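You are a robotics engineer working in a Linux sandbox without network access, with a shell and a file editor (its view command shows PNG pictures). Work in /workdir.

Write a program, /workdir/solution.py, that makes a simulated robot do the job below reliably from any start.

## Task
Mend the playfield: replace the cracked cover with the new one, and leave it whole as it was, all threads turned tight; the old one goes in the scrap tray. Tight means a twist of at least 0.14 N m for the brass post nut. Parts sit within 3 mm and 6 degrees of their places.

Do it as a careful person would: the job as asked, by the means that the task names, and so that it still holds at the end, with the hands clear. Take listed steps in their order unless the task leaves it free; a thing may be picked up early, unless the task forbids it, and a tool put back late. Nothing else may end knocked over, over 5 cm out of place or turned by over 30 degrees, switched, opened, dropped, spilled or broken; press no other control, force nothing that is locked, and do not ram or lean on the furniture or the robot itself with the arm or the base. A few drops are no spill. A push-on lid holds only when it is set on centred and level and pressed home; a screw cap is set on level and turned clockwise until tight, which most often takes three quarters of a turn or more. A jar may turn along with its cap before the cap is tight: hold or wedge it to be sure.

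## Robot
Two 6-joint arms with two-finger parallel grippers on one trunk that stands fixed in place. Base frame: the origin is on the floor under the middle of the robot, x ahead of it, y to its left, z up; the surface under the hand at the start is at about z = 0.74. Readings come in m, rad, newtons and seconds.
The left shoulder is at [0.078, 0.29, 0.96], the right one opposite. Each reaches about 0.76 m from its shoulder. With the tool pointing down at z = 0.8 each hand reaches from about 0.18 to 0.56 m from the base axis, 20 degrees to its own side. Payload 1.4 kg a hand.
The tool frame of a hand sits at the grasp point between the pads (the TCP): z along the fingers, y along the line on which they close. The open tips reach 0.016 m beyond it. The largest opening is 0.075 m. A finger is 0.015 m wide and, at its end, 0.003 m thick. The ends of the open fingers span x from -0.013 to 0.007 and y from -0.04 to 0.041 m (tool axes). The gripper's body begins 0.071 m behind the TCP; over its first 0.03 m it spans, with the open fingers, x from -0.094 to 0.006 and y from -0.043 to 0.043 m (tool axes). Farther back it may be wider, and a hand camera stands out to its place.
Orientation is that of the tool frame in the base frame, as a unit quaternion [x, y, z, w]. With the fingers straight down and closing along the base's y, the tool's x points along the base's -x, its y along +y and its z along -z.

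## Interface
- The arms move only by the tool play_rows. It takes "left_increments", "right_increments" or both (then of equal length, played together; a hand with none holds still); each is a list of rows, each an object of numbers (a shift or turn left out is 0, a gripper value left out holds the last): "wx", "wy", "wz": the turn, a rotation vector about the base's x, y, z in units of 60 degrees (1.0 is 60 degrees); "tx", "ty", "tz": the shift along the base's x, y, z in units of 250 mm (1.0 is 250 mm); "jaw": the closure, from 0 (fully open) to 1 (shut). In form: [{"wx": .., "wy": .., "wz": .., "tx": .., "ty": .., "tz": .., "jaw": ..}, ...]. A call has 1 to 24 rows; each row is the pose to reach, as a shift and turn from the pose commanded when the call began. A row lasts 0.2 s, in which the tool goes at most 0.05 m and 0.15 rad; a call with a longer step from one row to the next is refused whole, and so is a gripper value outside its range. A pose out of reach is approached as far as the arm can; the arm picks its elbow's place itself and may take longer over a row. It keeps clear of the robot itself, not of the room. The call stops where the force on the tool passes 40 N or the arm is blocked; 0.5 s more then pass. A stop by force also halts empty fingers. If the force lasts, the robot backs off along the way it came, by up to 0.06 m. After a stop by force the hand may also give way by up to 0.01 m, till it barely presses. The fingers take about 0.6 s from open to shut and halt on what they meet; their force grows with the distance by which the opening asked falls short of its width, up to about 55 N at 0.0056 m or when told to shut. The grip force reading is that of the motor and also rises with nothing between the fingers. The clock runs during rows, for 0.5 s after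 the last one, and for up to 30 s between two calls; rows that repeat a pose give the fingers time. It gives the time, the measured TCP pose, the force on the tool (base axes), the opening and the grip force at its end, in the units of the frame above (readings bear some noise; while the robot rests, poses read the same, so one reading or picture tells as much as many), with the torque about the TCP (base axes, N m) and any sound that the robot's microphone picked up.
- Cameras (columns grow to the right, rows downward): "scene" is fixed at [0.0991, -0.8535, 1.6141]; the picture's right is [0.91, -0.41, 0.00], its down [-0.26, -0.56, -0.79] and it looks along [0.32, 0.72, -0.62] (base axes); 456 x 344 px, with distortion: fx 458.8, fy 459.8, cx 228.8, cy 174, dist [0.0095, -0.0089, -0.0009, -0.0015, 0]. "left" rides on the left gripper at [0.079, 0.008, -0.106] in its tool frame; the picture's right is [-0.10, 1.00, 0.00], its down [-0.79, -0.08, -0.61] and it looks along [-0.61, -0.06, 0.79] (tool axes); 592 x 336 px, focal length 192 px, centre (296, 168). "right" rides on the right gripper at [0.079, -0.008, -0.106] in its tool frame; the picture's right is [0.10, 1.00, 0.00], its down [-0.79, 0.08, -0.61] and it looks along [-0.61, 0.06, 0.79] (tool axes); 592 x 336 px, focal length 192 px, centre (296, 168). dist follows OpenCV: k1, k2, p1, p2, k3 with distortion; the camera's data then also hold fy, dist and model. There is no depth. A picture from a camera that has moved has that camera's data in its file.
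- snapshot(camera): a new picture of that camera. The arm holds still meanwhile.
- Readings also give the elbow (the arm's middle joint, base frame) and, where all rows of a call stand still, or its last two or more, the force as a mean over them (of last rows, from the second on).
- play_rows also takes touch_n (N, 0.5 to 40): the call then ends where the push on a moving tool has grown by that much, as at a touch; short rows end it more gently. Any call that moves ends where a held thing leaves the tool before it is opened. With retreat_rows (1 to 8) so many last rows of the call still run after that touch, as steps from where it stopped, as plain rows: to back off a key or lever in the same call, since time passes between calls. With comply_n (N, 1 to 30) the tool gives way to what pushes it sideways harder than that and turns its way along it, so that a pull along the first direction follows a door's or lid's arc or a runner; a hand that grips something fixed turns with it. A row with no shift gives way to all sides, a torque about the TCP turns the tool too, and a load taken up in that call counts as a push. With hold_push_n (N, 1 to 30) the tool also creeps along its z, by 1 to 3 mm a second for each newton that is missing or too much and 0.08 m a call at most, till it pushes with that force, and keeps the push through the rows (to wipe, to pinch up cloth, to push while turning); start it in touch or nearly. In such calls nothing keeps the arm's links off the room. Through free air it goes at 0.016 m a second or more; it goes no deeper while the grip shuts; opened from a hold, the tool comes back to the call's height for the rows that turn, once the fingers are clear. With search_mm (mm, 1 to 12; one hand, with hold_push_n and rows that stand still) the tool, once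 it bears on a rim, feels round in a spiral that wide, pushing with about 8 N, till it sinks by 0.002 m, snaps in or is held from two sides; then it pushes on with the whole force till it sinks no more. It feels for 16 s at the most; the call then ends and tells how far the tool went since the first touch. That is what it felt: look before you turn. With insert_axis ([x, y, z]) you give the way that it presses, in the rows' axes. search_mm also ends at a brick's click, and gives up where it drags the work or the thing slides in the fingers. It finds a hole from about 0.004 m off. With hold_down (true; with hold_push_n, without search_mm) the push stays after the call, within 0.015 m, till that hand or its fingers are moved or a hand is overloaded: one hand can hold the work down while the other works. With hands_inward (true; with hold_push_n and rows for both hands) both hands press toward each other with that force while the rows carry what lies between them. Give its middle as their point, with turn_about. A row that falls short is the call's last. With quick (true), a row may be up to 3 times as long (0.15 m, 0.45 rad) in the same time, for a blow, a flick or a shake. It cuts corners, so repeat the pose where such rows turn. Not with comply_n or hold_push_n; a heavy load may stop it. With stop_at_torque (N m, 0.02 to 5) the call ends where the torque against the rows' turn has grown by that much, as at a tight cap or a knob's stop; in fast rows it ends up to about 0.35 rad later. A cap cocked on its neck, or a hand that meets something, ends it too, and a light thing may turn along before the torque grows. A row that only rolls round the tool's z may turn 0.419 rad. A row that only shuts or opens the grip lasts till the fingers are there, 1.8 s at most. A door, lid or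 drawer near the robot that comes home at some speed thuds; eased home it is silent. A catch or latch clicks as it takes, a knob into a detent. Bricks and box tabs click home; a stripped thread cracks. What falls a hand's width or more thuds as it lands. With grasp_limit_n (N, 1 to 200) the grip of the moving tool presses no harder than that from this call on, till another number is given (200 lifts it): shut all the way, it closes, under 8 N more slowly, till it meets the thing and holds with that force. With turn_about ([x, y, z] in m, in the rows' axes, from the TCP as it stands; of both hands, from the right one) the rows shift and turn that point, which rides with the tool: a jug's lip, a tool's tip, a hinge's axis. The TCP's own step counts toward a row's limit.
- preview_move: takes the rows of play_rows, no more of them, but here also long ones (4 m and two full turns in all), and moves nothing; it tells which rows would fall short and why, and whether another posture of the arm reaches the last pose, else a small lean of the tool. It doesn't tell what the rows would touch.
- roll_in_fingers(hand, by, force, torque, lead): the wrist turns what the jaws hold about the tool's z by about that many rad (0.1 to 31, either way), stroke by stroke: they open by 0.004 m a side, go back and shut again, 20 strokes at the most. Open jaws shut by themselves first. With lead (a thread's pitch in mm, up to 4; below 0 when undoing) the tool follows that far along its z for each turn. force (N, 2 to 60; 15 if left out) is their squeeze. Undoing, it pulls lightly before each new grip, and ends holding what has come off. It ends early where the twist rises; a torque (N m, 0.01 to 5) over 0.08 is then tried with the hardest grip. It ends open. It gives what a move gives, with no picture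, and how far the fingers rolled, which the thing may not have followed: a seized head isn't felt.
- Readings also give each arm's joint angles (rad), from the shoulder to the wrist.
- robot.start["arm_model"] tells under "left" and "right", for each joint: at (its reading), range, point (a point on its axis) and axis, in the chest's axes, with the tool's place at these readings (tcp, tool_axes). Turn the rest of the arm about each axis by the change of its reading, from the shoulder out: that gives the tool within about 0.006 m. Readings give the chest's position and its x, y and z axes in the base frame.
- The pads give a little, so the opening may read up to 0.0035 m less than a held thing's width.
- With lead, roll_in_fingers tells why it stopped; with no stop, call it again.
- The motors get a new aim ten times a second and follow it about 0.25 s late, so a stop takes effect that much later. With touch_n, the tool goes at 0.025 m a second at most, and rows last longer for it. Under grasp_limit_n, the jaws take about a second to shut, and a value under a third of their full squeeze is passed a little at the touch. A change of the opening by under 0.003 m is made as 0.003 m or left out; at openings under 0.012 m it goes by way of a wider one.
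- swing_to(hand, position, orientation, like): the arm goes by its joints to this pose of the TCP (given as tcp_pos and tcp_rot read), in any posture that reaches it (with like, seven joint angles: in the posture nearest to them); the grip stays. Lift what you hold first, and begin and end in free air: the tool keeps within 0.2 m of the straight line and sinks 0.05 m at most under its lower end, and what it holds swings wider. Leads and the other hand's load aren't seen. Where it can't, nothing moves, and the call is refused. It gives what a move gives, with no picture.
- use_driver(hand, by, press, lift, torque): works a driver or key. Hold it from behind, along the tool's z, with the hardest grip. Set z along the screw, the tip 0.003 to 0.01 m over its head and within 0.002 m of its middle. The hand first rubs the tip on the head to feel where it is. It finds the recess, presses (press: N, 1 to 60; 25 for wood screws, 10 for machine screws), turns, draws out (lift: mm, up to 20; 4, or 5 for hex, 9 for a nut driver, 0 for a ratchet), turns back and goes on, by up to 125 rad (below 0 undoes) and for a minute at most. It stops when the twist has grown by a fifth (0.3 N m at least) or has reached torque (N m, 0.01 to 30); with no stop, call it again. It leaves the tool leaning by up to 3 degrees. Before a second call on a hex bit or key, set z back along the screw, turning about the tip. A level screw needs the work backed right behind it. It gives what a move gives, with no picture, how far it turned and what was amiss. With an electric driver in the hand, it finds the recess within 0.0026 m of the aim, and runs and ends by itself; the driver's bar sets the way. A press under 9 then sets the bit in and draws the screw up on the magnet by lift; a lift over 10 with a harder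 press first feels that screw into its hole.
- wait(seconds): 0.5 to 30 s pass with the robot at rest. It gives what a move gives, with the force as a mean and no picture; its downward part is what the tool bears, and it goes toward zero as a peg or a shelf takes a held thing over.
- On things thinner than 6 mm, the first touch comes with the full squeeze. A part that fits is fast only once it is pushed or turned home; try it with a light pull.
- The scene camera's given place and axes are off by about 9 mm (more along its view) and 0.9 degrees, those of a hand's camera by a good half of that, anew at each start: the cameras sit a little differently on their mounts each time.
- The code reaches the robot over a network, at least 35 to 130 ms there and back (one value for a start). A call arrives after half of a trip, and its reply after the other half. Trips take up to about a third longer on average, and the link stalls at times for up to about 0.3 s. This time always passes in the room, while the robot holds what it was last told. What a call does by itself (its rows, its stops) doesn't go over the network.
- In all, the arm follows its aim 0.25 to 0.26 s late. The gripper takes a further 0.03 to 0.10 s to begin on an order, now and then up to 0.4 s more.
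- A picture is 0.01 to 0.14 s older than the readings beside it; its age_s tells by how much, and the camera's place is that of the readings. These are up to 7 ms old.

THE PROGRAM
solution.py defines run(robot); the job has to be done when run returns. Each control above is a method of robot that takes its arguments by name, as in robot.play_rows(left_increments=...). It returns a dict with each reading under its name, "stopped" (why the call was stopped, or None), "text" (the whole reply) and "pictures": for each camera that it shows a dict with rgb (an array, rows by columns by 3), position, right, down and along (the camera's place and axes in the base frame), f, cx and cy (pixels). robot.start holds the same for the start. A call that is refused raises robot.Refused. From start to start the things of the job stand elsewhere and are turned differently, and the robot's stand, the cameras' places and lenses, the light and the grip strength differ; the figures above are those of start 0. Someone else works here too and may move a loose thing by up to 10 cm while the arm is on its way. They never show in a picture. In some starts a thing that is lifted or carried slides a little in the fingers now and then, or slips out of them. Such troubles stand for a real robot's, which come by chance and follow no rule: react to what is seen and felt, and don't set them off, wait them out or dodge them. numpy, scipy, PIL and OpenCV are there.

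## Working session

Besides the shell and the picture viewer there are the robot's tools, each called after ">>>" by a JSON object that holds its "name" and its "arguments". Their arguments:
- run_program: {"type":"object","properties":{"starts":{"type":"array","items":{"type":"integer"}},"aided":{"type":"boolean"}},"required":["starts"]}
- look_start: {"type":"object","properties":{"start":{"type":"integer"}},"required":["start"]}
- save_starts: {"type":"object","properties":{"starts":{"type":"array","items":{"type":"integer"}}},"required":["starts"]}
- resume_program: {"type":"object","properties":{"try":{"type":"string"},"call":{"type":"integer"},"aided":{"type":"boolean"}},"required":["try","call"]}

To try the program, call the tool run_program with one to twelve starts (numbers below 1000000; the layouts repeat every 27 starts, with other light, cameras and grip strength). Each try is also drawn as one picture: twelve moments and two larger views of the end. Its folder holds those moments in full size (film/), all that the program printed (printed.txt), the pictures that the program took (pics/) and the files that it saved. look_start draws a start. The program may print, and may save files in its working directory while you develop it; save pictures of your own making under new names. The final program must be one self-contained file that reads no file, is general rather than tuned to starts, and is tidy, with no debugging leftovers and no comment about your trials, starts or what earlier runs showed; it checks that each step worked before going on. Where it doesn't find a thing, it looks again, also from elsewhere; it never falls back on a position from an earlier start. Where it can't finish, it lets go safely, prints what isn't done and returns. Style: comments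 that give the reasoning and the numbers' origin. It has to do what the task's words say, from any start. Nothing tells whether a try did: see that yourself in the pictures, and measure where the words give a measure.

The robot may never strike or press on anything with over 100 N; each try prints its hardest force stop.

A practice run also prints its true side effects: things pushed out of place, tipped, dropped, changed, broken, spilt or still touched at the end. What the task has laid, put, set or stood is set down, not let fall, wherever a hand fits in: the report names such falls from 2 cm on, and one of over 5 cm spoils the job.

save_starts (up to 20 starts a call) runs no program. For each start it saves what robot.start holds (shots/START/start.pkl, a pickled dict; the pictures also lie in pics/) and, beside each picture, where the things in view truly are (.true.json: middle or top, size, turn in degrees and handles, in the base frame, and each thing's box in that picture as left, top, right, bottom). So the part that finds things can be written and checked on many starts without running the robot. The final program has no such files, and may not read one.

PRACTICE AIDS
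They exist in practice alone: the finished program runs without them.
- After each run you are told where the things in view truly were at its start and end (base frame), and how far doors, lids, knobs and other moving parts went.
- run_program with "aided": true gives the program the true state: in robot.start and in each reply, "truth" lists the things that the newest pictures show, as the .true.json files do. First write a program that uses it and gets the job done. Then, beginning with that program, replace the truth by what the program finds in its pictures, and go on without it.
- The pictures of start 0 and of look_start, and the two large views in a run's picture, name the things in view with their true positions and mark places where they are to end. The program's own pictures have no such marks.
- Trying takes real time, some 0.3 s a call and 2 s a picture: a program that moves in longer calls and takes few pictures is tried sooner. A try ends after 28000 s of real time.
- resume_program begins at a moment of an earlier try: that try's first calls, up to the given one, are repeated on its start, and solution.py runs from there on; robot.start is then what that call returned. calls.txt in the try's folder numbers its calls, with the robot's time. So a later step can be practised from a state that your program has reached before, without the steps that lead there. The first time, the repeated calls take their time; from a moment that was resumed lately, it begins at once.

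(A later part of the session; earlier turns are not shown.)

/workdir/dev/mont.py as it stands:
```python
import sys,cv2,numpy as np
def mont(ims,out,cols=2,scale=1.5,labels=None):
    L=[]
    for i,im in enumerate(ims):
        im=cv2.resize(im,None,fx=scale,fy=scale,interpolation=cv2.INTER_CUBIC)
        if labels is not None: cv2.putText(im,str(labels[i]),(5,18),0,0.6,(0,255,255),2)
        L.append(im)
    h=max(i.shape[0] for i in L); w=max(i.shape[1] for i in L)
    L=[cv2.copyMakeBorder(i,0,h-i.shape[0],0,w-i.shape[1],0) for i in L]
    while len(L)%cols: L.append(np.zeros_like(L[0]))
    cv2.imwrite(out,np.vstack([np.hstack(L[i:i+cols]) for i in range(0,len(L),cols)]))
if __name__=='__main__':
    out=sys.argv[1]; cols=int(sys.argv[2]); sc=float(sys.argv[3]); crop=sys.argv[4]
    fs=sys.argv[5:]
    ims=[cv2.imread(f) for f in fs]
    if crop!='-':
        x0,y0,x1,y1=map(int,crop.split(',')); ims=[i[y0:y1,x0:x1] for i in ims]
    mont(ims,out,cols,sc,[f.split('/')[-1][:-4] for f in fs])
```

```bash
cd /workdir && cat src/c_vision.py src/d_hand.py
```

```text
# ---------------------------------------------------------------- finding things in pictures

class View:
    """A picture with its camera; pose is the best estimate of the camera's frame in the room."""

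    def __init__(self, picture):
        self.rgb = picture["rgb"].astype(np.float32)
        self.focal = np.array([picture["f"], picture.get("fy", picture["f"])])
        self.centre = np.array([picture["cx"], picture["cy"]]) - 0.5
        axes = np.array([picture["right"], picture["down"], picture["along"]]).T
        self.pose = frame(Rotation.from_matrix(axes).as_matrix(), picture["position"])
        self.hidden = np.zeros(self.rgb.shape[:2], np.uint8)
        self.fix = None  # the fit of the playfield, if it gave the pose

    def pixel(self, points):
        """Pixels of points in the camera's frame (the scene lens bends them by under a pixel)."""
        return points[..., :2] / np.maximum(points[..., 2:], 1e-3) * self.focal + self.centre

    def project(self, points):
        return self.pixel(apply(inv(self.pose), points))

    def on_level(self, pixel, z):
        """Where the pixel's ray meets this height."""
        ray = self.pose[:3, :3] @ np.r_[(pixel - self.centre) / self.focal, 1]
        return self.pose[:3, 3] + ray * (z - self.pose[2, 3]) / min(ray[2], -1e-3)

    def colours(self, pixels):
        pixels = pixels.astype(np.float32)
        return cv2.remap(self.rgb, pixels[..., 0], pixels[..., 1], cv2.INTER_LINEAR, borderMode=cv2.BORDER_REPLICATE)

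    def silhouettes(self, T, solids):
        """Mask of these convex parts, whose frame is T in the camera's."""
        mask = np.zeros_like(self.hidden)
        for solid in solids:
            corners = apply(T, solid)
            corners = corners[corners[:, 2] > 5 * MM]
            if len(corners) > 2:
                hull = cv2.convexHull(np.clip(self.pixel(corners), -3000, 3000).round().astype(np.int32))
                cv2.fillConvexPoly(mask, hull, 1)
        return mask

    def hide(self, T, solids, margin=3):
        self.hidden |= cv2.dilate(self.silhouettes(T, solids), np.ones((2 * margin + 1,) * 2, np.uint8))

    def shows(self, pixels, hidden=None):
        hidden = self.hidden if hidden is None else hidden
        size = np.array(hidden.shape[::-1])
        u, v = np.moveaxis(np.clip(pixels, 0, size - 1).round().astype(int), -1, 0)
        return np.all((pixels > 3) & (pixels < size - 4), axis=-1) & (hidden[v, u] == 0)

    def plan(self, middle, half, cell):
        """The picture laid on the level square round middle: (points, colours, seen)."""
        g = np.arange(-half, half + cell / 2, cell)
        points = np.stack([*np.meshgrid(g, g), np.zeros((len(g), len(g)))], axis=-1) + middle
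        local = apply(inv(self.pose), points)
        pixels = self.pixel(local)
        return points, self.colours(pixels), self.shows(pixels) & (local[..., 2] > 0.02)


def edge_profiles(view, T, outline, reach):
    """Looks for each visible edge point within reach pixels across its expected place.

    Gives the points' indices, pixels and normals, and for each half pixel along the
    normal a refined offset and how well a colour step there matches the expected one.
    """
    local = apply(T, outline.points)
    pixels = view.pixel(local)
    facing = (unit(inv(T)[:3, 3] - outline.points) * outline.normals).sum(1)
    usable = view.shows(pixels, view.hidden | view.silhouettes(T, outline.solids)) & (local[:, 2] > 0.02)
    usable &= ~((outline.face < 0) & (facing > 0) | (outline.face > 0) & (facing < 0.2))
    index = np.flatnonzero(usable)
    if len(index) < 4:
        return None
    pixels, points = pixels[index], outline.points[index]
    tangents = unit(view.pixel(apply(T, points + 1e-4 * outline.tangents[index])) - pixels)
    normals = tangents[:, ::-1] * [1, -1]
    outward = view.pixel(apply(T, points + 1e-4 * outline.normals[index])) - pixels
    normals *= np.sign((normals * outward).sum(1))[:, None]
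    offsets = np.arange(-2 * reach - 4, 2 * reach + 5) / 2
    line = pixels[:, None] + offsets[:, None] * normals[:, None]
    side = 0.8 * tangents[:, None]
    profile = (2 * view.colours(line) + view.colours(line + side) + view.colours(line - side)) / 4
    inside, outside = (profile[:, :-8] + profile[:, 1:-7]) / 2, (profile[:, 8:] + profile[:, 7:-1]) / 2
    step, wanted = tone(outside) - tone(inside), outline.steps[index][:, None]
    likeness = (unit(step) * unit(wanted)).sum(2)
    strength = np.linalg.norm(step, axis=2) / np.linalg.norm(wanted, axis=2)
    match = np.clip((likeness - 0.6) / 0.3, 0, 1) * np.clip(2 * strength, 0, 1)  # glare may halve a step
    slope, direction = profile[:, 2:] - profile[:, :-2], unit(outside - inside)
    before, here, after = ((part * direction).sum(2) for part in (slope[:, 2:-4], slope[:, 3:-3], slope[:, 4:-2]))
    steepest = (here >= before) & (here > after) & (here > 3)
    vertex = np.clip(0.5 * (before - after) / np.minimum(before - 2 * here + after, -1e-3), -0.5, 0.5)
    return index, pixels, normals, offsets[4:-4] + vertex / 2, match * steepest


class Fit:
    """An outline's pose in the camera's frame, with the count and share of edge points that agree."""

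    def __init__(self, pose, count, share, covariance):
        self.pose, self.count, self.share, self.covariance = pose, count, share, covariance


def fit_outline(view, guess, outline, reaches, spread=(0.01, 0.05), pivot=(0, 0, 0)):
    """Robust fit of an outline's pose to the picture, in ever narrower search bands.

    spread is how far (m, rad, about the pivot in the camera's frame) the guess may be off;
    it only settles what the picture leaves open. Gives a Fit or None.
    """
    T, fit, to_pivot = guess.copy(), None, frame(None, -np.asarray(pivot, float))
    prior = np.diag(1 / np.repeat(spread, 3) ** 2)
    for stage, reach in enumerate(reaches):
        found = edge_profiles(view, T, outline, reach)
        if found is None:
            return None
        index, pixels, normals, offsets, score = found
        rows, expected = np.arange(len(index)), np.zeros(len(index))
        if stage == 0:  # the edges first vote for a common shift, so that none latches on to a neighbour
            g = np.arange(-reach, reach + 1)
            shifts = np.stack(np.meshgrid(g, g), axis=-1).reshape(-1, 2)
            votes = cv2.blur(cv2.dilate(score.astype(np.float32), np.ones((1, 5), np.uint8)), (3, 1))
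            columns = np.clip(np.round((shifts @ normals.T + reach) * 2).astype(int), 0, votes.shape[1] - 1)
            expected = normals @ shifts[votes[rows, columns].sum(1).argmax()]
        best = (score * np.exp(-0.5 * ((offsets - expected[:, None]) / (0.6 * reach)) ** 2)).argmax(1)
        good = score[rows, best] > 0.25
        if good.sum() < 8:
            return None
        normals, trust = normals[good], score[rows, best][good]
        targets = pixels[good] + offsets[rows, best][good, None] * normals
        for round_ in range(6):
            local = apply(T, outline.points[index[good]])
            residual = ((targets - view.pixel(local)) * normals).sum(1)
            across = normals * view.focal / local[:, 2:]
            gradient = np.c_[across, -(across * local[:, :2]).sum(1) / local[:, 2]]
            J = np.c_[gradient, np.cross(local - pivot, gradient)]
            stray = (residual - expected[good] * (round_ == 0)) / max(1.0, reach * (0.7 if round_ < 3 else 0.4))
            weight = trust * np.clip(1 - stray ** 2, 0, 1) ** 2 / 0.5 ** 2  # an edge is good to half a pixel
            back = to_pivot @ guess @ inv(to_pivot @ T)
            information = J.T @ (J * weight[:, None]) + prior
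            d = np.linalg.solve(information, J.T @ (weight * residual) + prior @ np.r_[back[:3, 3], rotvec(back[:3, :3])])
            T = inv(to_pivot) @ frame(rot(d[3:]), d[:3]) @ to_pivot @ T
        count = int((np.abs(residual) < 0.7).sum())
        fit = Fit(T, count, count / len(index), np.linalg.inv(information))
    return fit


def sweep_outline(view, outline, middle, half, cell, turns=72, keep=4):
    """Level poses, best first, at which an outline matches the picture in a square round middle."""
    points, colours, seen = view.plan(middle, half, cell)
    smooth = cv2.GaussianBlur(tone(colours), (0, 0), 1.3)
    slopes = np.stack(np.gradient(smooth, axis=(1, 0)))
    slopes *= cv2.erode(seen.astype(np.uint8), np.ones((3, 3), np.uint8))[..., None]
    slopes /= np.sqrt((slopes ** 2).sum((0, 3), keepdims=True)) + 0.08  # strong edges count no more than clear ones
    radius = int(np.linalg.norm(outline.points, axis=1).max() / cell) + 2
    slopes = [cv2.copyMakeBorder(s.astype(np.float32), *[radius] * 4, cv2.BORDER_CONSTANT) for s in slopes]
    use = outline.face <= 0
    best, best_yaw = np.full(seen.shape, -np.inf), np.zeros(seen.shape)
    for yaw in np.arange(turns) * 2 * np.pi / turns:
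        R = rot([0, 0, yaw])
        u, v = (outline.points[use] @ R.T / cell + radius).round().astype(int).T[:2]
        score = 0
        for slope, part in zip(slopes, (outline.normals[use] @ R.T).T):
            kernel = np.zeros((2 * radius + 1, 2 * radius + 1, 3), np.float32)
            np.add.at(kernel, (v, u), part[:, None] * unit(outline.steps[use]))
            score = score + cv2.matchTemplate(slope, kernel, cv2.TM_CCORR)
        best_yaw[score > best] = yaw
        best = np.maximum(best, score)
    poses = []
    for _ in range(keep):
        peak = np.unravel_index(best.argmax(), best.shape)
        poses.append(level(points[peak], best_yaw[peak]))
        best[np.linalg.norm(points - points[peak], axis=-1) < 0.015] = -np.inf
    return poses


def locate(view, outline, middle, half, cell, least):
    """Pose in the room of a flat printed thing that lies level at middle's height, or None.

    The leaflet shows the same things, but smaller and on a slope: a match counts only if
    its own perspective puts it at that height and level, within the cameras' errors.
    """
    best = None
    for pose in sweep_outline(view, outline, middle, half, cell):
        guess = inv(view.pose) @ pose
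        fit = fit_outline(view, guess, outline, (8, 4, 2, 2), (0.01, 0.06), guess[:3, 3])
        if fit and fit.count >= least and fit.share > 0.5 and (best is None or fit.count > best.count):
            found = view.pose @ fit.pose
            if abs(found[2, 3] - middle[2]) < 0.03 and tilt_of(found) < np.radians(12):
                best = fit
    return best and view.pose @ best.pose


def warm_mask(view, hues, least):
    """How surely each pixel has a hue in this band (0 is red, 1 yellow) and at least this saturation."""
    r, g, b = np.moveaxis(cv2.GaussianBlur(view.rgb, (0, 0), 0.6), -1, 0)
    hue, saturation = (g - b) / np.maximum(r - b, 1), (r - b) / (r + 4)
    return np.clip((saturation - least) / 0.2 + 0.5, 0, 1) * (hue > hues[0]) * (hue < hues[1]) * (view.hidden == 0)


def blobs(mask, least):
    """Middle pixels of a mask's patches of at least this area, the largest first."""
    _, _, stats, middles = cv2.connectedComponentsWithStats((mask > 0.5).astype(np.uint8))
    return [middles[1 + k] for k in np.argsort(-stats[1:, 4]) if stats[1 + k, 4] >= least]


def fit_solid(view, mask, solid, guess, freedoms):
    """Fits a convex solid's silhouette to a mask; the pose may change by the rows of freedoms.

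    Gives the pose and a score up to 1: how much of the silhouette the mask fills, less
    how much of a ring round it. A solid that is mostly hidden scores 0.
    """
    corners = view.project(apply(guess, solid))
    size = np.ptp(corners, axis=0).max()
    if not 4 < size < 600:
        return guess, 0.0
    stride, low, high = max(1, int(size / 30)), corners.min(0) - 0.4 * size, corners.max(0) + 0.4 * size
    grid = np.mgrid[int(low[0]):int(high[0]):stride, int(low[1]):int(high[1]):stride].reshape(2, -1).T
    shown = view.shows(grid)
    if shown.sum() < 30:
        return guess, 0.0
    seen = mask[grid[shown, 1], grid[shown, 0]]

    def distance(values, pixels):  # the last value swells the silhouette, as blur does
        hull = cv2.convexHull(view.project(apply(moved(guess, values[:-1] @ freedoms), solid)).astype(np.float32))[:, 0]
        normals = unit((np.roll(hull, -1, axis=0) - hull)[:, ::-1] * [1, -1])
        return ((pixels @ normals.T - (hull * normals).sum(1)).max(1) - values[-1]) / stride

    def residuals(values, softness):
        filled = 0.5 - 0.5 * np.tanh(distance(values - 1, grid[shown]) / softness)
        return np.r_[filled - seen, 0.3 * (values[:-1] - 1), 2 * (values[-1] - 1)]

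    values = np.ones(len(freedoms) + 1)  # counted from 1, since the solver's trial steps are relative
    for softness in (3.0, 1.2):
        values = least_squares(residuals, values, diff_step=0.01, max_nfev=15, ftol=2e-3, args=[softness]).x
    pose, d = moved(guess, (values[:-1] - 1) @ freedoms), distance(np.r_[values[:-1] - 1, 0], grid)
    inside, ring = d[shown] < -1, (d[shown] > 1) & (d[shown] < 4)
    if inside.sum() < max(4, 0.35 * (d < -1).sum()) or ring.sum() < 10:
        return guess, 0.0
    return pose, seen[inside].mean() - seen[ring].mean()


def find_tray(view):
    """The scrap tray's frame (middle of its floor, y along its length), or None."""
    mask = warm_mask(view, (0.12, 0.56), 0.55)
    freedoms = np.diag([0.02, 0.02, 0, 0, 0, 0.3])[[0, 1, 5]]
    fits = [fit_solid(view, mask, TRAY, level(view.on_level(pixel, TRAY_FLOOR), yaw), freedoms)
            for pixel in blobs(mask, 300)[:2] for yaw in np.arange(3) * np.pi / 3]
    pose, score = max(fits, key=lambda fit: fit[1], default=(None, 0))
    return pose if score > 0.7 else None


def brass_mask(view):
    return warm_mask(view, (0.2, 0.95), 0.66)


def fit_nut(view, centre, mask=None):
    """(pose, score) of an upright nut near this centre, at the same height."""
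    mask = brass_mask(view) if mask is None else mask
    return fit_solid(view, mask, NUT, frame(None, centre), np.eye(2, 6) * 5 * MM)


def find_bore(view, top, reach):
    """The middle of an upright nut's top face within reach of top, at that height, or None.

    It shows as a black dot 5 mm wide, with brighter brass on every side of it.
    """
    cell, radius = 0.5 * MM, 16
    points, colours, _ = view.plan(top, reach + radius * cell, cell)
    bright = np.log(colours[..., 0] + 4)
    y, x = np.mgrid[-radius:radius + 1, -radius:radius + 1] * cell
    r, sector = np.hypot(x, y), np.floor(np.arctan2(y, x) / (np.pi / 3)) % 6

    def mean(image, where):
        return cv2.matchTemplate(image.astype(np.float32), (where / where.sum()).astype(np.float32), cv2.TM_CCORR)

    ring = (r > 4 * MM) & (r < 7.5 * MM)
    dot = mean(bright, r < 2.2 * MM)
    contrast = np.min([mean(bright, ring & (sector == k)) for k in range(6)], axis=0) - dot
    contrast[mean((colours[..., 0] - colours[..., 2]) / (colours[..., 0] + 4), ring) < 0.6] = 0
    peak = np.unravel_index(contrast.argmax(), contrast.shape)
    if contrast[peak] < 0.2:
        return None
    middles = points[radius:-radius, radius:-radius]
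    weights = np.clip(dot[peak] + 0.4 * contrast[peak] - dot, 0, None) * (np.linalg.norm(middles - middles[peak], axis=-1) < 3 * MM)
    find_bore.c=contrast[peak]
    return (middles * weights[..., None]).sum((0, 1)) / weights.sum()
# ---------------------------------------------------------------- the hands

class ArmErrors:
    """Learns where a tool truly is for a read pose, from pictures of the playfield.

    Most of the error is an offset in each joint and a sag that grows with the lever of the
    hand's weight. A shift and a turn take up how far the playfield's assumed place is off,
    and a smooth local term (a Gaussian process) whatever is left.
    """

    SPREAD = np.r_[np.radians([1.5, 1.5, 1.5, 3, 3, 3]), np.radians([3, 3, 3]), 0.02, 0.02, 0.004, np.radians(2)]
    LOCAL = np.repeat([1.0 * MM, np.radians(0.35)], 3)
    PLAY = np.radians(0.12)  # play in each gear, which changes from one move to the next

    def __init__(self, linkage):
        self.linkage = linkage
        self.values = np.zeros(len(self.SPREAD))
        self.reads, self.trues, self.noises = [], [], []
        self.weights = np.zeros((0, 6))

    def _model(self, read):
        """The true pose by the joint model, and its slope in the model's values."""
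        _, axes, points = self.linkage.posture(read)
        J = self.linkage.jacobian(read)
        levers = J[2, 1:4]
        turns = self.values[:6] + np.r_[0, self.values[6:9] * levers, 0, 0]
        middle = np.array([0.45, 0.1, 0.0])
        T = read
        for axis, point, turn in [*zip(axes[::-1], points[::-1], turns[::-1]), (UP, middle, self.values[12])]:
            R = rot(axis * turn)
            T = frame(R, point - R @ point) @ T
        slope = np.c_[J, J[:, 1:4] * levers, np.eye(6, 3), np.r_[np.cross(UP, read[:3, 3] - middle), UP]]
        return moved(T, self.values[9:12]), slope

    def _nearness(self, read):
        """Poses count as alike within about 8 cm and 0.5 rad."""
        reads = np.array(self.reads).reshape(-1, 4, 4)
        shift = ((reads[:, :3, 3] - read[:3, 3]) ** 2).sum(1) / 0.08 ** 2
        turn = ((reads[:, :3, :3] - read[:3, :3]) ** 2).sum((1, 2)) / 2 / 0.5 ** 2
        return np.exp(-0.5 * (shift + turn))

    def learn(self, read, true, covariance):
        alike = np.flatnonzero(self._nearness(read) > 0.98)
        if len(alike) >= 3 or len(self.reads) >= 70:  # keeps the sums small and the samples spread
            drop = alike[0] if len(alike) else 0
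            del self.reads[drop], self.trues[drop], self.noises[drop]
        J = self.linkage.jacobian(read)
        self.reads.append(read)
        self.trues.append(true)
        self.noises.append(covariance + self.PLAY ** 2 * J @ J.T + np.diag((0.2 * self.LOCAL) ** 2))
        C = np.kron(np.array([self._nearness(r) for r in self.reads]), np.diag(self.LOCAL ** 2))
        for k, noise in enumerate(self.noises):
            C[6 * k:6 * k + 6, 6 * k:6 * k + 6] += noise
        for _ in range(2):
            poses, slopes = zip(*map(self._model, self.reads))
            B = np.vstack(slopes)
            error = np.concatenate([gap(a, b) for a, b in zip(self.trues, poses)]) + B @ self.values
            solved = np.linalg.solve(C + (B * self.SPREAD ** 2) @ B.T, error)
            self.values = self.SPREAD ** 2 * (B.T @ solved)
        self.weights = solved.reshape(-1, 6) * self.LOCAL ** 2

    def true(self, read):
        return moved(self._model(read)[0], self._nearness(read) @ self.weights)

    def read(self, true):
        read = true
        for _ in range(3):
            read = moved(read, gap(true, self.true(read)))
        return read


class Hand:
    """One arm with its gripper and camera. Poses handed to it are true poses in the room."""

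    def __init__(self, robot, side):
        self.robot, self.side, self.reply = robot, side, robot.start
        self.linkage = Linkage(robot.start, side)
        self.errors = ArmErrors(self.linkage)
        self.aim = self.reading()  # the pose last commanded; rows count from it
        self.given_mount = inv(self.aim) @ View(robot.start["pictures"][side]).pose
        self.mount = self.given_mount  # the camera's frame in the tool's
        self.field = None  # the playfield's pose, once known
        self.load = []  # solids (tool frame) of a held thing that hides part of the picture

    # -- readings

    def reading(self):
        return frame(Rotation.from_quat(self.reply[self.side + "_tcp_rot"]).as_matrix(), self.reply[self.side + "_tcp_pos"])

    def pose(self):
        return self.errors.true(self.reading())

    def goal(self):
        """The true pose that the last command asks for."""
        return self.errors.true(self.aim)

    def opening(self):
        return self.reply[self.side + "_width"]

    def force(self):
        return np.array(self.reply[self.side + "_wrist_force"])

    def twist(self):
        return self.reply[self.side + "_torque"][2]

    def room(self, *poses):
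        return self.linkage.room(*map(self.errors.read, poses))

    # -- moving

    def play(self, aims, openings=None, **options):
        """One row for each read pose in aims. Gives why the robot stopped early, or None."""
        openings = openings if isinstance(openings, list) else [openings] * len(aims)
        for first in range(0, len(aims), 24):
            rows = []
            for aim, opening in zip(aims[first:first + 24], openings[first:]):
                d = gap(aim, self.aim) / np.repeat([0.25, np.pi / 3], 3)
                rows.append(dict(zip(("tx", "ty", "tz", "wx", "wy", "wz"), d.tolist())))
                if opening is not None:
                    rows[-1]["jaw"] = float(np.clip(1 - opening / FULL_OPENING, 0, 1))
            self.reply = self.robot.play_rows(**{self.side + "_increments": rows}, **options)
            stopped = self.reply["stopped"] or ("out of reach" if "out of reach" in self.reply["text"] else None)
            self.aim = self.reading() if stopped else aim
            if stopped:
                return stopped
        return None

    def line(self, start, end, step=0.03, turn=0.14):
        """Poses after start up to end, within the limits of a row (0.05 m, 0.15 rad).

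        The heading goes the way round that the wrist can, which may be the longer one.
        """
        swing = self.linkage.heading(end) - self.linkage.heading(start)
        rest = gap(moved(end, np.r_[0, 0, 0, -swing * UP]), start)
        n = int(max(1, np.ceil(norm(rest[:3]) / step), np.ceil(np.hypot(norm(rest[3:]), swing) / turn * 1.05)))
        return [moved(moved(start, rest * k / n), np.r_[0, 0, 0, swing * k / n * UP]) for k in range(1, n + 1)]

    def move(self, *poses, step=0.03, opening=None, rest=1, **options):
        aims = [self.aim]
        for pose in poses:
            aims += self.line(aims[-1], self.errors.read(pose), step, 0.4 if options.get("quick") else 0.14)
        return self.play(aims[1:] + aims[-1:] * rest, opening, **options)

    def nudge(self, d, step=0.03, opening=None, rest=0, **options):
        aims = self.line(self.aim, moved(self.aim, np.asarray(d, float)), step)
        return self.play(aims + aims[-1:] * rest, opening, **options)

    def travel(self, target, height, opening=None):
        """Goes up to this height at least, over, and down to target."""
        for _ in range(3):  # a stretch out of reach on the way only breaks off the call
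            ends = [raised(T, max(0, height - T[2, 3])) for T in (self.goal(), target)]
            stopped = self.move(*ends, target, opening=opening)
            if stopped != "out of reach":
                break
        return stopped

    def jaws(self, opening, **options):
        return self.play([self.aim], opening, **options)

    # -- seeing

    def calibrate(self, pictures):
        """Finds the camera's true mount from the open fingers; in the mean of several
        pictures the background blurs away and the fingers stay."""
        view = View(dict(pictures[0], rgb=np.mean([p["rgb"] for p in pictures], axis=0)))
        fit = fit_outline(view, inv(self.given_mount), finger_outline(self.given_mount[:3, 3]),
                          (22, 8, 4, 2), (5 * MM, np.radians(0.5)))
        if fit is None or fit.count < 50:
            return False
        self.mount = inv(fit.pose)
        return True

    def view(self, picture):
        """A picture of this hand's camera, posed by the readings and the learnt errors."""
        view = View(picture)
        view.read = view.pose @ inv(self.given_mount)
        view.pose = self.errors.true(view.read) @ self.mount
        view.hide(inv(self.mount), gripper_solids(self.opening()) + self.load)
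        return view

    def anchor(self, view, learn=True):
        """Sets the camera's pose by the playfield, where enough of it shows."""
        guess, known = inv(view.pose) @ self.field, len(self.errors.reads) >= 3
        if not self.errors.reads:  # an arm that has learnt nothing may be centimetres off
            found = locate(view, PLAYFIELD, self.field[:3, 3], 0.1, 3 * MM, 60)
            if found is None:
                return
            guess = inv(view.pose) @ found
        fit = fit_outline(view, guess, PLAYFIELD, (10 if known else 20, 5, 3, 2),
                          (3 * MM, np.radians(1)) if known else (0.02, 0.1), inv(self.mount)[:3, 3])
        if fit is None or fit.count < 60 or fit.share < 0.4:
            return
        view.pose, view.fix = self.field @ inv(fit.pose), fit
        if learn:
            R = np.kron(np.eye(2), view.pose[:3, :3])
            self.errors.learn(view.read, view.pose @ inv(self.mount), R @ fit.covariance @ R.T)

    def look(self, learn=True):
        """A new picture. Learn only in free air: a push bends the arm unseen by its readings."""
        view = self.view(self.robot.snapshot(camera=self.side)["pictures"][self.side])
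        self.anchor(view, learn)
        view.tool = view.pose @ inv(self.mount)
        return view
```

```bash
cd /workdir && cat src/e_job.py dev/dbg.py dev/main.py dev/lib.py dev/show.py
```

```text
# ---------------------------------------------------------------- the job

PAD = np.array([0, 0, 10 * MM])  # the spot between the pads that takes things, 5.6 mm short of the tips
COVER_TOP = FIELD_TOP + SEAT[2] * MM
CLEAR = COVER_TOP + 0.05  # the TCP's height between places: the tips pass 2 cm over the nuts
NUT_OPENING = 0.034
LEANS = np.radians(np.arange(10, 51, 5))


def grip_pose(point, heading, lean):
    return tool_pose(point, heading, lean, PAD)


def tip_depth(lean):
    """How far the fingertips' lowest corner lies below the spot PAD."""
    return 5.6 * MM * np.cos(lean) + 6.5 * MM * np.sin(lean)


def nut_grip(foot, heading, lean):
    """Tool pose for an upright nut whose underside's middle is foot: the tips stay 4 mm above that."""
    return grip_pose(foot + (tip_depth(lean) + 4 * MM) * UP, heading, lean)


class Wrench:
    """Strokes of one hand round a stud.

    The jaws close along a level line and the hand swings about the stud's own axis, so it
    may lean as much as its reach needs. The lean is the one that leaves the longest stroke.
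    """

    def __init__(self, hand, foot):
        self.hand, self.foot = hand, foot
        out, step = hand.linkage.outward(foot), np.radians(10)
        plans = []
        for lean in LEANS[:6]:
            def fits(heading):
                return hand.room(*(nut_grip(foot + dz * UP, heading, lean) for dz in (0, 0.035))) > 0.1
            ends = [next((k for k in range(11) if not fits(out + sign * k * step)), 11) - 1 for sign in (-1, 1)]
            plans.append((sum(ends) * step - 2 * lean, lean, out - ends[0] * step, out + ends[1] * step))
        _, self.lean, self.right, self.left = max(plans)
        self.swing = self.left - self.right
        if self.swing < 0.5:
            raise Failed("a stud is out of reach")

    def pose(self, heading, rise):
        return nut_grip(self.foot + rise * UP, heading, self.lean)

    def arc(self, start, end, rise, rise_after):
        """Read poses for quick rows of up to 0.3 rad."""
        n = int(np.ceil(abs(end - start) / 0.3))
        return [self.hand.errors.read(self.pose(*at)) for at in np.linspace((start, rise), (end, rise_after), n + 1)]

    def turn(self, start, end, rise, squeeze):
        """Shuts the jaws on the nut and turns it, following the thread. Gives its new rise."""
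        after = rise + PITCH * (end - start) / (2 * np.pi)
        aims = self.arc(start, end, rise, after)
        self.hand.play([self.hand.aim] + aims[1:], 0, quick=True, grasp_limit_n=squeeze)
        return after

    def reset(self, start, end, rise):
        """Opens the jaws and swings them back round the nut."""
        aims = self.arc(start, end, rise, rise)
        self.hand.play(aims[:1] * 2 + aims + aims[-1:], [None] * 2 + [NUT_OPENING] * (len(aims) + 1), quick=True)

    def comes_up(self):
        """A light pull. The arm gives 2 N for each mm, so 6 mm make about 12 N on a nut that is fast."""
        start = self.hand.reading()[2, 3]
        for least in (2 * MM, 7 * MM):
            self.hand.nudge(6 * MM * UP, 3 * MM, rest=1)
            if self.hand.reading()[2, 3] - start < least:
                return False
        return True

    def drag(self, rise):
        """Mean twist against six small clockwise steps; the pads stick and slip, so one says little."""
        twists = []
        for heading in self.left - np.minimum(self.swing / 7, 0.17) * np.arange(1, 8):
            self.hand.move(self.pose(heading, rise), rest=0)
            twists.append(self.hand.twist())
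        return np.mean(twists[1:]), heading


def holds_nut(hand):
    return 0.015 < hand.opening() < 0.022


class Job:
    def __init__(self, robot):
        self.robot = robot
        self.left, self.right = Hand(robot, "left"), Hand(robot, "right")
        self.field = None
        self.parked = []
        self.turns = {}

    def spot(self, x, y, z):
        """The point at x, y (mm) in the playfield's frame and at the height z."""
        return apply(self.field, [x * MM, y * MM, z - FIELD_TOP])

    def park(self, hand):
        side = np.sign(hand.linkage.base[1])
        hand.travel(tool_pose([0.25, 0.33 * side, 0.96], 0, LEANS[0]), CLEAR + 0.04, FULL_OPENING)

    def survey(self):
        start = self.robot.start
        found = locate(View(start["pictures"]["scene"]), PLAYFIELD, np.array([0.45, 0.05, FIELD_TOP]), 0.3, 3 * MM, 60)
        if found is None:
            raise Failed("the playfield was not found")
        self.field = level([*found[:2, 3], FIELD_TOP], yaw_of(found))
        self.seat = self.field @ frame(None, SEAT * MM)
        for hand in (self.left, self.right):
            hand.field = self.field
            hand.calibrate([start["pictures"][hand.side]])
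            hand.anchor(hand.view(start["pictures"][hand.side]))
        self.park(self.right)
        self.left.travel(grip_pose(self.spot(-20, -20, CLEAR + 0.03), self.left.linkage.outward(self.field[:3, 3]), 0.4), CLEAR)
        self.left.look()

    def settle(self, hand, target, tolerance):
        """Moves to target and takes out what the camera still shows amiss."""
        hand.move(target, step=0.01)
        for _ in range(3):
            view = hand.look()
            error = gap(target, view.tool)
            if norm(error[:2]) < tolerance and abs(error[2]) < 2 * MM:
                break
            hand.nudge(error[:3], 0.01, rest=1)
        return view

    # -- nuts

    def unscrew(self, post):
        hand = self.left
        wrench = Wrench(hand, self.spot(*POSTS[post], COVER_TOP))
        for heading in np.linspace(wrench.left, wrench.right, 3):  # learns the arm's errors over the stroke
            hand.travel(wrench.pose(heading, 0.03), COVER_TOP + 0.035, NUT_OPENING)
            hand.look()
        self.settle(hand, wrench.pose(wrench.right, 0), 3 * MM)
        rise = 0
        while True:
            rise = wrench.turn(wrench.right, wrench.left, rise, 200 if rise == 0 else 30)
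            if not holds_nut(hand):
                raise Failed("no nut between the fingers")
            if wrench.comes_up():
                break
            if rise > STUD_HEIGHT:
                raise Failed("a nut does not come off")
            wrench.reset(wrench.left, wrench.right, rise)
        self.turns[post] = rise
        foot = self.spot(0 + 45 * len(self.parked), -122, TABLE)
        heading = hand.linkage.outward(foot) / 2
        hand.travel(nut_grip(foot + 0.012 * UP, heading, wrench.lean), COVER_TOP + 0.04)
        hand.look()
        hand.move(nut_grip(foot - 2 * MM * UP, heading, wrench.lean), step=4 * MM)
        hand.jaws(NUT_OPENING)
        hand.move(nut_grip(foot + 0.03 * UP, heading, wrench.lean))
        view = hand.look()
        pose, score = fit_nut(view, foot + NUT_HEIGHT / 2 * UP)
        note("parked", (pose[:3, 3] - foot) / MM, score)
        self.parked.append(pose[:3, 3])

    def screw_on(self, post):
        hand = self.left
        wrench = Wrench(hand, self.spot(*POSTS[post], COVER_TOP))
        centre = self.parked.pop()
        heading = hand.linkage.outward(centre) / 2
        for dz in (0.04, 0.018):
            hand.travel(nut_grip(centre + (dz - NUT_HEIGHT / 2) * UP, heading, wrench.lean), CLEAR if dz > 0.03 else 0, NUT_OPENING)
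            pose, score = fit_nut(hand.look(), centre)
            note("nut", (pose[:3, 3] - centre) / MM, score)
            centre = pose[:3, 3]
        self.settle(hand, nut_grip(centre - NUT_HEIGHT / 2 * UP, heading, wrench.lean), 1.5 * MM)
        hand.jaws(0, grasp_limit_n=30)
        view = hand.look(False)
        pose, score = fit_nut(view, centre)
        held = apply(inv(view.tool), pose[:3, 3] - NUT_HEIGHT / 2 * UP)
        note("held", held / MM, score, hand.opening())

        def over(rise):
            T = wrench.pose(wrench.left, rise)
            return moved(T, wrench.foot + rise * UP - apply(T, held))
        hand.travel(over(STUD_HEIGHT + 6 * MM), COVER_TOP + 0.04)
        view = self.settle(hand, over(STUD_HEIGHT + 6 * MM), 1.2 * MM)
        pose, score = fit_nut(view, apply(view.tool, held) + NUT_HEIGHT / 2 * UP)
        note("held over stud", (pose[:3, 3] - apply(view.tool, held)) / MM, score)
        hand.nudge(-(STUD_HEIGHT + 5 * MM) * UP, 3 * MM, rest=1)
        view = hand.look(False)
        rise = apply(view.tool, held)[2] - COVER_TOP
        note("sunk to", rise / MM, hand.force())
        rise = wrench.turn(wrench.left, wrench.right, 3 * MM, 30) + 1.8 * MM
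        if wrench.comes_up():
            raise Failed("the thread did not catch")
        done = wrench.swing
        while True:
            wrench.reset(wrench.right, wrench.left, max(rise, 0))
            rise = wrench.turn(wrench.left, wrench.right, max(rise, 0), 30)
            done += wrench.swing
            if done * PITCH / 2 / np.pi >= self.turns[post] - 0.01 * MM:
                break
        wrench.reset(wrench.right, wrench.left, 0)
        idle, _ = wrench.drag(0)
        hand.move(wrench.pose(wrench.left, 0))
        hand.jaws(0, grasp_limit_n=36)
        twist, heading = wrench.drag(0)
        note("twist", twist, idle)
        hand.jaws(NUT_OPENING)
        hand.move(wrench.pose(heading, 0.035))
        hand.look()

    # -- covers

    def scrap_old_cover(self):
        hand = self.right
        self.park(self.left)

        def grip(cover, lean):
            return cover @ grip_pose(np.array([-5.4, -23, 0]) * MM + (tip_depth(lean) - 7 * MM) * UP, np.radians(106), lean)
        lean = next((a for a in LEANS if hand.room(grip(self.seat, a), raised(grip(self.seat, a), 0.03)) > 0.08), LEANS[-1])
        note("lean", np.degrees(lean))
        tray = None
        for x, y, z in ((150, -20, 0.1), (60, -40, 0.09)):
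            point = self.spot(x, y, FIELD_TOP + z)
            hand.travel(grip_pose(point, yaw_of(self.field) + np.pi / 2, 0.5), CLEAR)
            found = find_tray(hand.look())
            note("tray", found is not None and apply(inv(self.field), found[:3, 3]) / MM)
            tray = found if found is not None else tray
        hand.travel(raised(grip(self.seat, lean), 0.03), CLEAR, 0.066)
        view = hand.look()
        self.settle(hand, raised(grip(self.seat, lean), 0.012), 2 * MM)
        self.settle(hand, grip(self.seat, lean), 3 * MM)
        hand.jaws(0, grasp_limit_n=20)
        view = hand.look(False)
        held = inv(view.tool) @ self.seat
        note("gripped", hand.opening())
        hand.nudge(0.025 * UP, 4 * MM)
        hand.look()
        if np.cos(yaw_of(tray) - yaw_of(self.field)) < 0:
            tray = tray @ level([0, 0, 0], np.pi)
        lean = min(lean, np.radians(30))
        place = tray @ frame(None, [3 * MM, 0, 8 * MM])
        hand.travel(raised(grip(place, lean), 0.045), COVER_TOP + 0.03)
        found = find_tray(hand.look())
        note("tray", found is not None and apply(inv(self.field), found[:3, 3]) / MM)
        hand.move(grip(place, lean), step=8 * MM)
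        hand.look(False)
        hand.jaws(0.064)
        hand.move(raised(grip(place, lean), 0.06))
        hand.look()
        self.park(hand)

    def fit_cover(self, view, guess, spread=(4 * MM, 0.05)):
        local = inv(view.pose) @ guess
        fit = fit_outline(view, local, NEW_COVER, (8, 4, 2, 2), spread, local[:3, 3])
        note("  cover fit", fit and (fit.count, round(fit.share, 2)))
        return view.pose @ fit.pose if fit and fit.count >= 30 and fit.share > 0.5 else None

    def fit_new_cover(self):
        hand = self.left
        point = self.spot(-190, -60, CLEAR + 0.06)
        hand.travel(grip_pose(point, hand.linkage.outward(point), LEANS[0]), CLEAR, FULL_OPENING)
        cover = locate(hand.look(), NEW_COVER, self.spot(-190, -50, REST_TOP + COVER_THICK), 0.16, 1.6 * MM, 40)
        if cover is None:
            raise Failed("the new cover was not found")

        def grip(cover, lean):
            cover = level(cover[:3, 3], yaw_of(cover))
            return cover @ grip_pose(np.array([-8, -5, 0]) * MM + (tip_depth(lean) - 7.5 * MM) * UP, np.radians(99.2), lean)
        lean = max(LEANS[:5], key=lambda a: min(0.25, hand.room(*(raised(grip(c, a), dz) for c in (cover, self.seat) for dz in (0, 0.04)))) - 0.1 * a)
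        note("lean", np.degrees(lean), cover[:3, 3] / MM)
        for dz in (0.045, 0.014, 0):
            hand.travel(raised(grip(cover, lean), dz), 0, 0.064)
            view = hand.look()
            cover = self.fit_cover(view, cover)
            note("cover", cover[:3, 3] / MM, np.degrees(tilt_of(cover)), gap(raised(grip(cover, lean), dz), view.tool)[:3] / MM)
        hand.jaws(0, grasp_limit_n=20)
        note("gripped", hand.opening())
        hand.nudge(0.02 * UP, 6 * MM)
        view = hand.look()
        held = inv(view.tool) @ self.fit_cover(view, raised(cover, 0.02))
        above = STUD_HEIGHT + COVER_THICK + 5 * MM
        hand.load = [apply(held, prism(HOLES, COVER_RIM, -3, 0))]
        hand.travel(raised(self.seat, above + 5 * MM) @ inv(held), COVER_TOP + 0.035)
        for attempt in range(5):
            view = hand.look()
            view.hidden[:] = 0
            view.hide(inv(hand.mount), gripper_solids(hand.opening()))
            cover = self.fit_cover(view, view.tool @ held)
            held = inv(view.tool) @ cover
            error = gap(raised(self.seat, above), cover)
            note("error", error[:3] / MM, np.degrees(error[3:]))
            if attempt and norm(error[:2]) < 0.8 * MM and norm(error[3:]) < 0.015:
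                break
            hand.nudge(gap(raised(self.seat, above) @ inv(held), view.tool), rest=1)
        for drop in (above / 2, above / 2 + 1 * MM):
            hand.nudge(-drop * UP, 3 * MM, rest=1)
            view = hand.look(False)
            view.hidden[:] = 0
            view.hide(inv(hand.mount), gripper_solids(hand.opening()))
            cover = self.fit_cover(view, view.tool @ held)
            error = gap(self.seat, cover)
            note("down", error[:3] / MM, np.degrees(error[3:]), hand.force())
        hand.load = []
        hand.jaws(0.064)
        hand.nudge(0.04 * UP, 0.01)
        error = gap(self.seat, self.fit_cover(hand.look(), self.seat))
        note("seated", error[:3] / MM, np.degrees(error[3:]))


def work(robot):
    job = Job(robot)
    job.survey()
    for post in (2, 0):
        job.unscrew(post)
    job.scrap_old_cover()
    job.fit_new_cover()
    for post in (0, 2):
        job.screw_on(post)
    job.park(job.left)
import pickle, time
np.set_printoptions(precision=1, suppress=True, linewidth=170)
LOG=[]
_look=Hand.look
def _l(self,learn=True):
    pred=self.pose(); v=_look(self,learn)
    LOG.append(dict(side=self.side,t=self.reply['time'],rgb=v.rgb.astype(np.uint8),pose=v.pose,tool=v.tool,read=v.read,mount=self.mount,field=self.field,w=self.opening(),truth=getattr(self.robot,'truth',None),load=list(self.load),cam=dict(f=v.focal[0],fy=v.focal[1],cx=v.centre[0]+.5,cy=v.centre[1]+.5),call=CALLS[0],n=v.fix.count if v.fix else 0,tag=TAG[0]))
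    v.pred=pred
    return v
TAG=['']
Hand.look=_l
def dump(): pickle.dump(LOG,open('log.pkl','wb'))
def g6(d): return '%s %s'%(d[:3]*1e3,np.degrees(d[3:]))
def rep(h,tag=''):
    print(tag,'t%.0f'%h.reply['time'],'read-aim',g6(gap(h.reading(),h.aim)),'F',h.force(),'Mz %.2f'%h.twist(),'w %.1f g %.1f'%(h.opening()*1e3,h.reply[h.side+'_grip_force']),extra(h.reply))
def extra(r):
    return " | ".join(l[:60] for l in r["text"].split("\n") if not l.startswith(('left_','right_','time','chest')) and 'joints allow' not in l)
class Spy:
    def __init__(s,r): s._r=r; s.start=r.start; s.Refused=r.Refused; s.truth=r.start.get('truth')
    def __getattr__(s,n):
        f=getattr(s._r,n)
        def g(**k):
            r=f(**k); CALLS[0]+=1; CALLS[1]=r.get('time',CALLS[1])
            if r.get('stopped') or 'out of reach' in r['text'] or 'sound' in r['text']: note('!!',n,[l[:150] for l in r['text'].split('\n') if not l.startswith(('left_','right_','time','chest'))])
            if r.get('truth'): s.truth=r['truth']
            return r
        return g
    def things(s,name): return [(t['centre'],t['yaw'],t['tilt']) for t in (s.truth or []) if t['name']==name]
def span(h,point,lean,G,need=.08):
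    hs=np.radians(np.arange(-180,181,5)); ok=np.array([h.room(tool_pose(point,a,lean,G))>need for a in hs])
    best=(0,0,0); i=0
    while i<len(hs):
        if ok[i]:
            j=i
            while j+1<len(hs) and ok[j+1]: j+=1
            if j-i>best[0]: best=(j-i,hs[i],hs[j])
            i=j+1
        else: i+=1
    return best[1:]
def save_state(name,*objs):
    hs=[o for o in objs if isinstance(o,Hand)]
    S=[]
    for o in objs:
        if isinstance(o,Hand):
            d={k:v for k,v in o.__dict__.items() if k not in ('robot','linkage','errors','reply')}
            S.append(('hand',d,dict(o.linkage.__dict__),{k:v for k,v in o.errors.__dict__.items() if k!='linkage'}))
        else: S.append(('obj',o))
    pickle.dump(S,open(name,'wb'))
def load_state(name,robot):
    out=[]; reply=robot.wait(seconds=.5)
    for s in pickle.load(open(name,'rb')):
        if s[0]=='obj': out.append(s[1]); continue
        h=Hand.__new__(Hand); h.__dict__.update(s[1]); h.robot=robot; h.reply=reply
        h.linkage=Linkage.__new__(Linkage); h.linkage.__dict__.update(s[2])
        h.errors=ArmErrors(h.linkage); h.errors.__dict__.update(s[3]); out.append(h)
    return out

CALLS=[0,0]
def note(*a): print('[%d t%.0f]'%tuple(CALLS),*[('%.3f'%x if isinstance(x,float) else x) for x in a])
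def trace(cls,*names):
    for n in names:
        def mk(f,n):
            def g(self,*a,**k):
                TAG[0]=n; note('>>',n,*[x for x in a if isinstance(x,(int,str))]); return f(self,*a,**k)
            return g
        setattr(cls,n,mk(getattr(cls,n),n))
trace(Job,'survey','unscrew','scrap_old_cover','fit_new_cover','screw_on')
_wi=Wrench.__init__
def _w(s,*a): _wi(s,*a); note('wrench',np.degrees([s.lean,s.right,s.left]))
Wrench.__init__=_w
_cu=Wrench.comes_up
def _c(s):
    z=s.hand.reading()[2,3]; tw=s.hand.twist(); r=_cu(s); print('  pull %.1f(%.2f)'%((s.hand.reading()[2,3]-z)*1e3,tw),end='\n' if r else ''); return r
Wrench.comes_up=_c
def run(robot):
    import traceback
    try: work(Spy(robot))
    except Exception: print(traceback.format_exc()[-700:])
    dump()
import glob,pickle,json,sys
import numpy as np
exec(''.join(open(f).read() for f in sorted(glob.glob('/workdir/src/[a-y]_*.py'))))
np.set_printoptions(precision=1, suppress=True, linewidth=170)
sys.path.insert(0,'/workdir/dev')
from mont import mont
def start(n): return pickle.load(open(f'/workdir/shots/{n}/start.pkl','rb'))
def truth(n):
    out={}
    for c in ('scene','left','right'):
        for t in json.load(open(f'/workdir/shots/{n}/pics/000_{c}.true.json'))['things']:
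            if 'centre' in t: out.setdefault(t['name'],t)
    return out
def tpose(t,z): return level([*t['centre'][:2],z],np.radians(t['yaw']))
def tfield(n): return tpose(truth(n)['cracked cover'],.796)@frame(None,-SEAT*MM)
def loadlog(run):
    L=pickle.load(open(f'/workdir/runs/{run}/log.pkl','rb')); n=int(run.split('start')[1].split('_')[0])
    F=tfield(n%27) if n<40 else None
    if F is None:
        t=[t for t in L[0]['truth'] if t['name']=='cracked cover'][0]; F=tpose(t,.796)@frame(None,-SEAT*MM)
    for l in L:
        v=View.__new__(View); v.rgb=l['rgb'].astype(np.float32); v.pose=l['pose']; v.tool=l['tool']; v.read=l['read']
        pic=l.get('cam') or start(n)['pictures'][l['side']]
        v.focal=np.array([pic['f'],pic.get('fy',pic['f'])]); v.centre=np.array([pic['cx'],pic['cy']])-.5
        v.hidden=np.zeros(v.rgb.shape[:2],np.uint8); v.hide(inv(l['mount']),gripper_solids(l['w'])+l.get('load',[])); l['view']=v
        l['W']=W=l['field']@inv(F)
        l['nuts']=[(apply(W,t['centre']),t['tilt'],t['yaw']) for t in l['truth'] or [] if t['name']=='brass post nut']
    return L
# usage: show.py run cols scale crop call...   (looks nearest to these calls; a:b = range)
exec(open('/workdir/dev/lib.py').read())
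L=pickle.load(open(glob.glob(f'/workdir/runs/{sys.argv[1]}/log.pkl')[0],'rb'))
sel=[]
for a in sys.argv[5:]:
    if ':' in a: lo,hi=map(int,a.split(':')); sel+=[l for l in L if lo<=l['call']<=hi]
    else: sel.append(min(L,key=lambda l:abs(l['call']-int(a))))
ims=[l['rgb'][...,::-1].copy() for l in sel]
if sys.argv[4]!='-':
    x0,y0,x1,y1=map(int,sys.argv[4].split(',')); ims=[i[y0:y1,x0:x1] for i in ims]
mont(ims,'/workdir/v/a.png',int(sys.argv[2]),float(sys.argv[3]),[l['call'] for l in sel])
for l in sel: print(l['call'],l['tag'],'n',l['n'],[(t['name'][:9],t['centre'],t['yaw'],t['tilt']) for t in l['truth'] or [] if t['name'] in('brass post nut','new cover','cracked cover')])
```

```bash
cd /workdir && ls runs/013_start0 runs/013_start0/film && tail -n 40 runs/013_start0/printed.txt | cut -c1-200 && cat shots/0/pics/000_scene.true.json | python3 -c "
import json,sys
for t in json.load(sys.stdin)['things']: print(t)"
```

```text
runs/013_start0:
calls.txt
film
film.png
log.pkl
pics
printed.txt
solution.py

runs/013_start0/film:
00_0s.png
01_28s.png
02_52s.png
03_89s.png
04_117s.png
05_147s.png
06_187s.png
07_238s.png
08_301s.png
09_419s.png
10_519s.png
11_637s.png
[119 t290] tray [188.9  -7.4 -20. ]
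[132 t301] gripped 0.049
[136 t306] tray [200.5  -0.9 -20. ]
[142 t315] >> fit_new_cover
[144 t318] lean 10.000 [393.9 197.1 756.1]
[146 t322]   cover fit (159, 0.99)
[146 t322] cover [394.4 197.1 755.6] 0.398 [-0.9  0.5 -2.4]
[148 t324]   cover fit (159, 0.99)
[148 t324] cover [390.6 198.3 758.4] 0.141 [-1.  -0.6 -1.6]
[150 t325]   cover fit (159, 0.99)
[150 t325] cover [390.5 198.5 758.1] 0.248 [ 0.8 -1.1 -3.5]
[151 t328] gripped 0.044
[153 t329]   cover fit (153, 0.99)
[155 t332]   cover fit (145, 0.94)
[155 t332] error [-0.1  0.5 -7.7] [0.4 0.2 0.1]
[157 t333]   cover fit (147, 0.95)
[157 t333] error [ 0.7  0.1 -0.5] [ 0.2 -0.2  0. ]
[159 t335]   cover fit (145, 0.94)
[159 t335] down [ 0.5  0.1 -9.5] [ 0.3 -0.   0.1] [-2.1  1.4  0.9]
[161 t337]   cover fit (143, 0.92)
[161 t337] down [0.2 0.2 0.8] [ 0.2 -0.1  0.1] [-1.3  0.8  2.8]
[164 t340]   cover fit (150, 0.94)
[164 t340] seated [0.3 0.4 0.7] [0.5 0.1 0.1]
[164 t340] >> screw_on 0
[164 t340] wrench [ 25.  -93.8  36.2]
[166 t343] nut [-0.7 -1.   0. ] 0.81323886
[168 t344] nut [0.6 1.1 0. ] 0.8200629
[177 t351] held [ 4.1 -2.1 18.9] 0.84446317 0.019
[180 t355] held over stud [-0.2 -0.5  7. ] 0.85932046
[182 t358] sunk to 9.972 [-4.7  2.4  8.2]
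  pull 1.1(0.09)[235 t492] twist 0.272 0.052
[238 t494] >> screw_on 2
[238 t494] wrench [  10. -135.   65.]
[240 t497] nut [ 6.2 -2.3  0. ] 0.0
[242 t499] nut [ 7.  -2.7  0. ] 0.0
[250 t505] !! play_rows ["left joints allow a turn about the tool's z of: [2.443, -1.571]", 'stops so far: 1, the hardest at 40 N', 'stopped in row 1 (left hand): the force on the tool passed its limi
[251 t505] held [-5.2 -0.9 19.4] 0.000 0.013
[259 t514] held over stud [0. 0. 7.] 0.000
[261 t516] sunk to 4.908 [ 1.6 -0.8  0.2]
  pull 1.5(0.24)[300 t630] twist 0.177 0.043
{'name': 'new cover', 'centre': [0.388, 0.198, 0.755], 'size': [0.059, 0.131, 0.003], 'yaw': -79.0, 'tilt': 0, 'foot_top_z': [0.754, 0.757]}
{'name': 'brass post nut', 'centre': [0.543, 0.084, 0.803], 'size': [0.02, 0.02, 0.014], 'yaw': -78.0, 'tilt': 0, 'foot_top_z': [0.796, 0.81], 'box': [234, 165, 241, 172]}
{'name': 'brass post nut', 'centre': [0.445, 0.027, 0.803], 'size': [0.02, 0.02, 0.014], 'yaw': -78.0, 'tilt': 0, 'foot_top_z': [0.796, 0.81], 'box': [209, 186, 217, 194]}
{'name': 'cracked cover', 'centre': [0.494, 0.056, 0.794], 'size': [0.059, 0.131, 0.003], 'yaw': -78.0, 'tilt': 0, 'foot_top_z': [0.793, 0.796], 'box': [209, 170, 241, 197]}
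{'name': 'scrap', 'top': [0.535, -0.176, 0.744], 'size': [0.104, 0.164], 'yaw': -78.0}
{'name': 'cover rest', 'centre': [0.38, 0.202, 0.747], 'size': [0.08, 0.072, 0.014], 'yaw': -79.0, 'tilt': 0, 'foot_top_z': [0.74, 0.754], 'box': [167, 173, 189, 189]}
{'name': 'scrap tray', 'centre': [0.535, -0.176, 0.752], 'size': [0.11, 0.17, 0.025], 'yaw': -78.0, 'tilt': 0, 'foot_top_z': [0.74, 0.765], 'box': [240, 216, 316, 275]}
```

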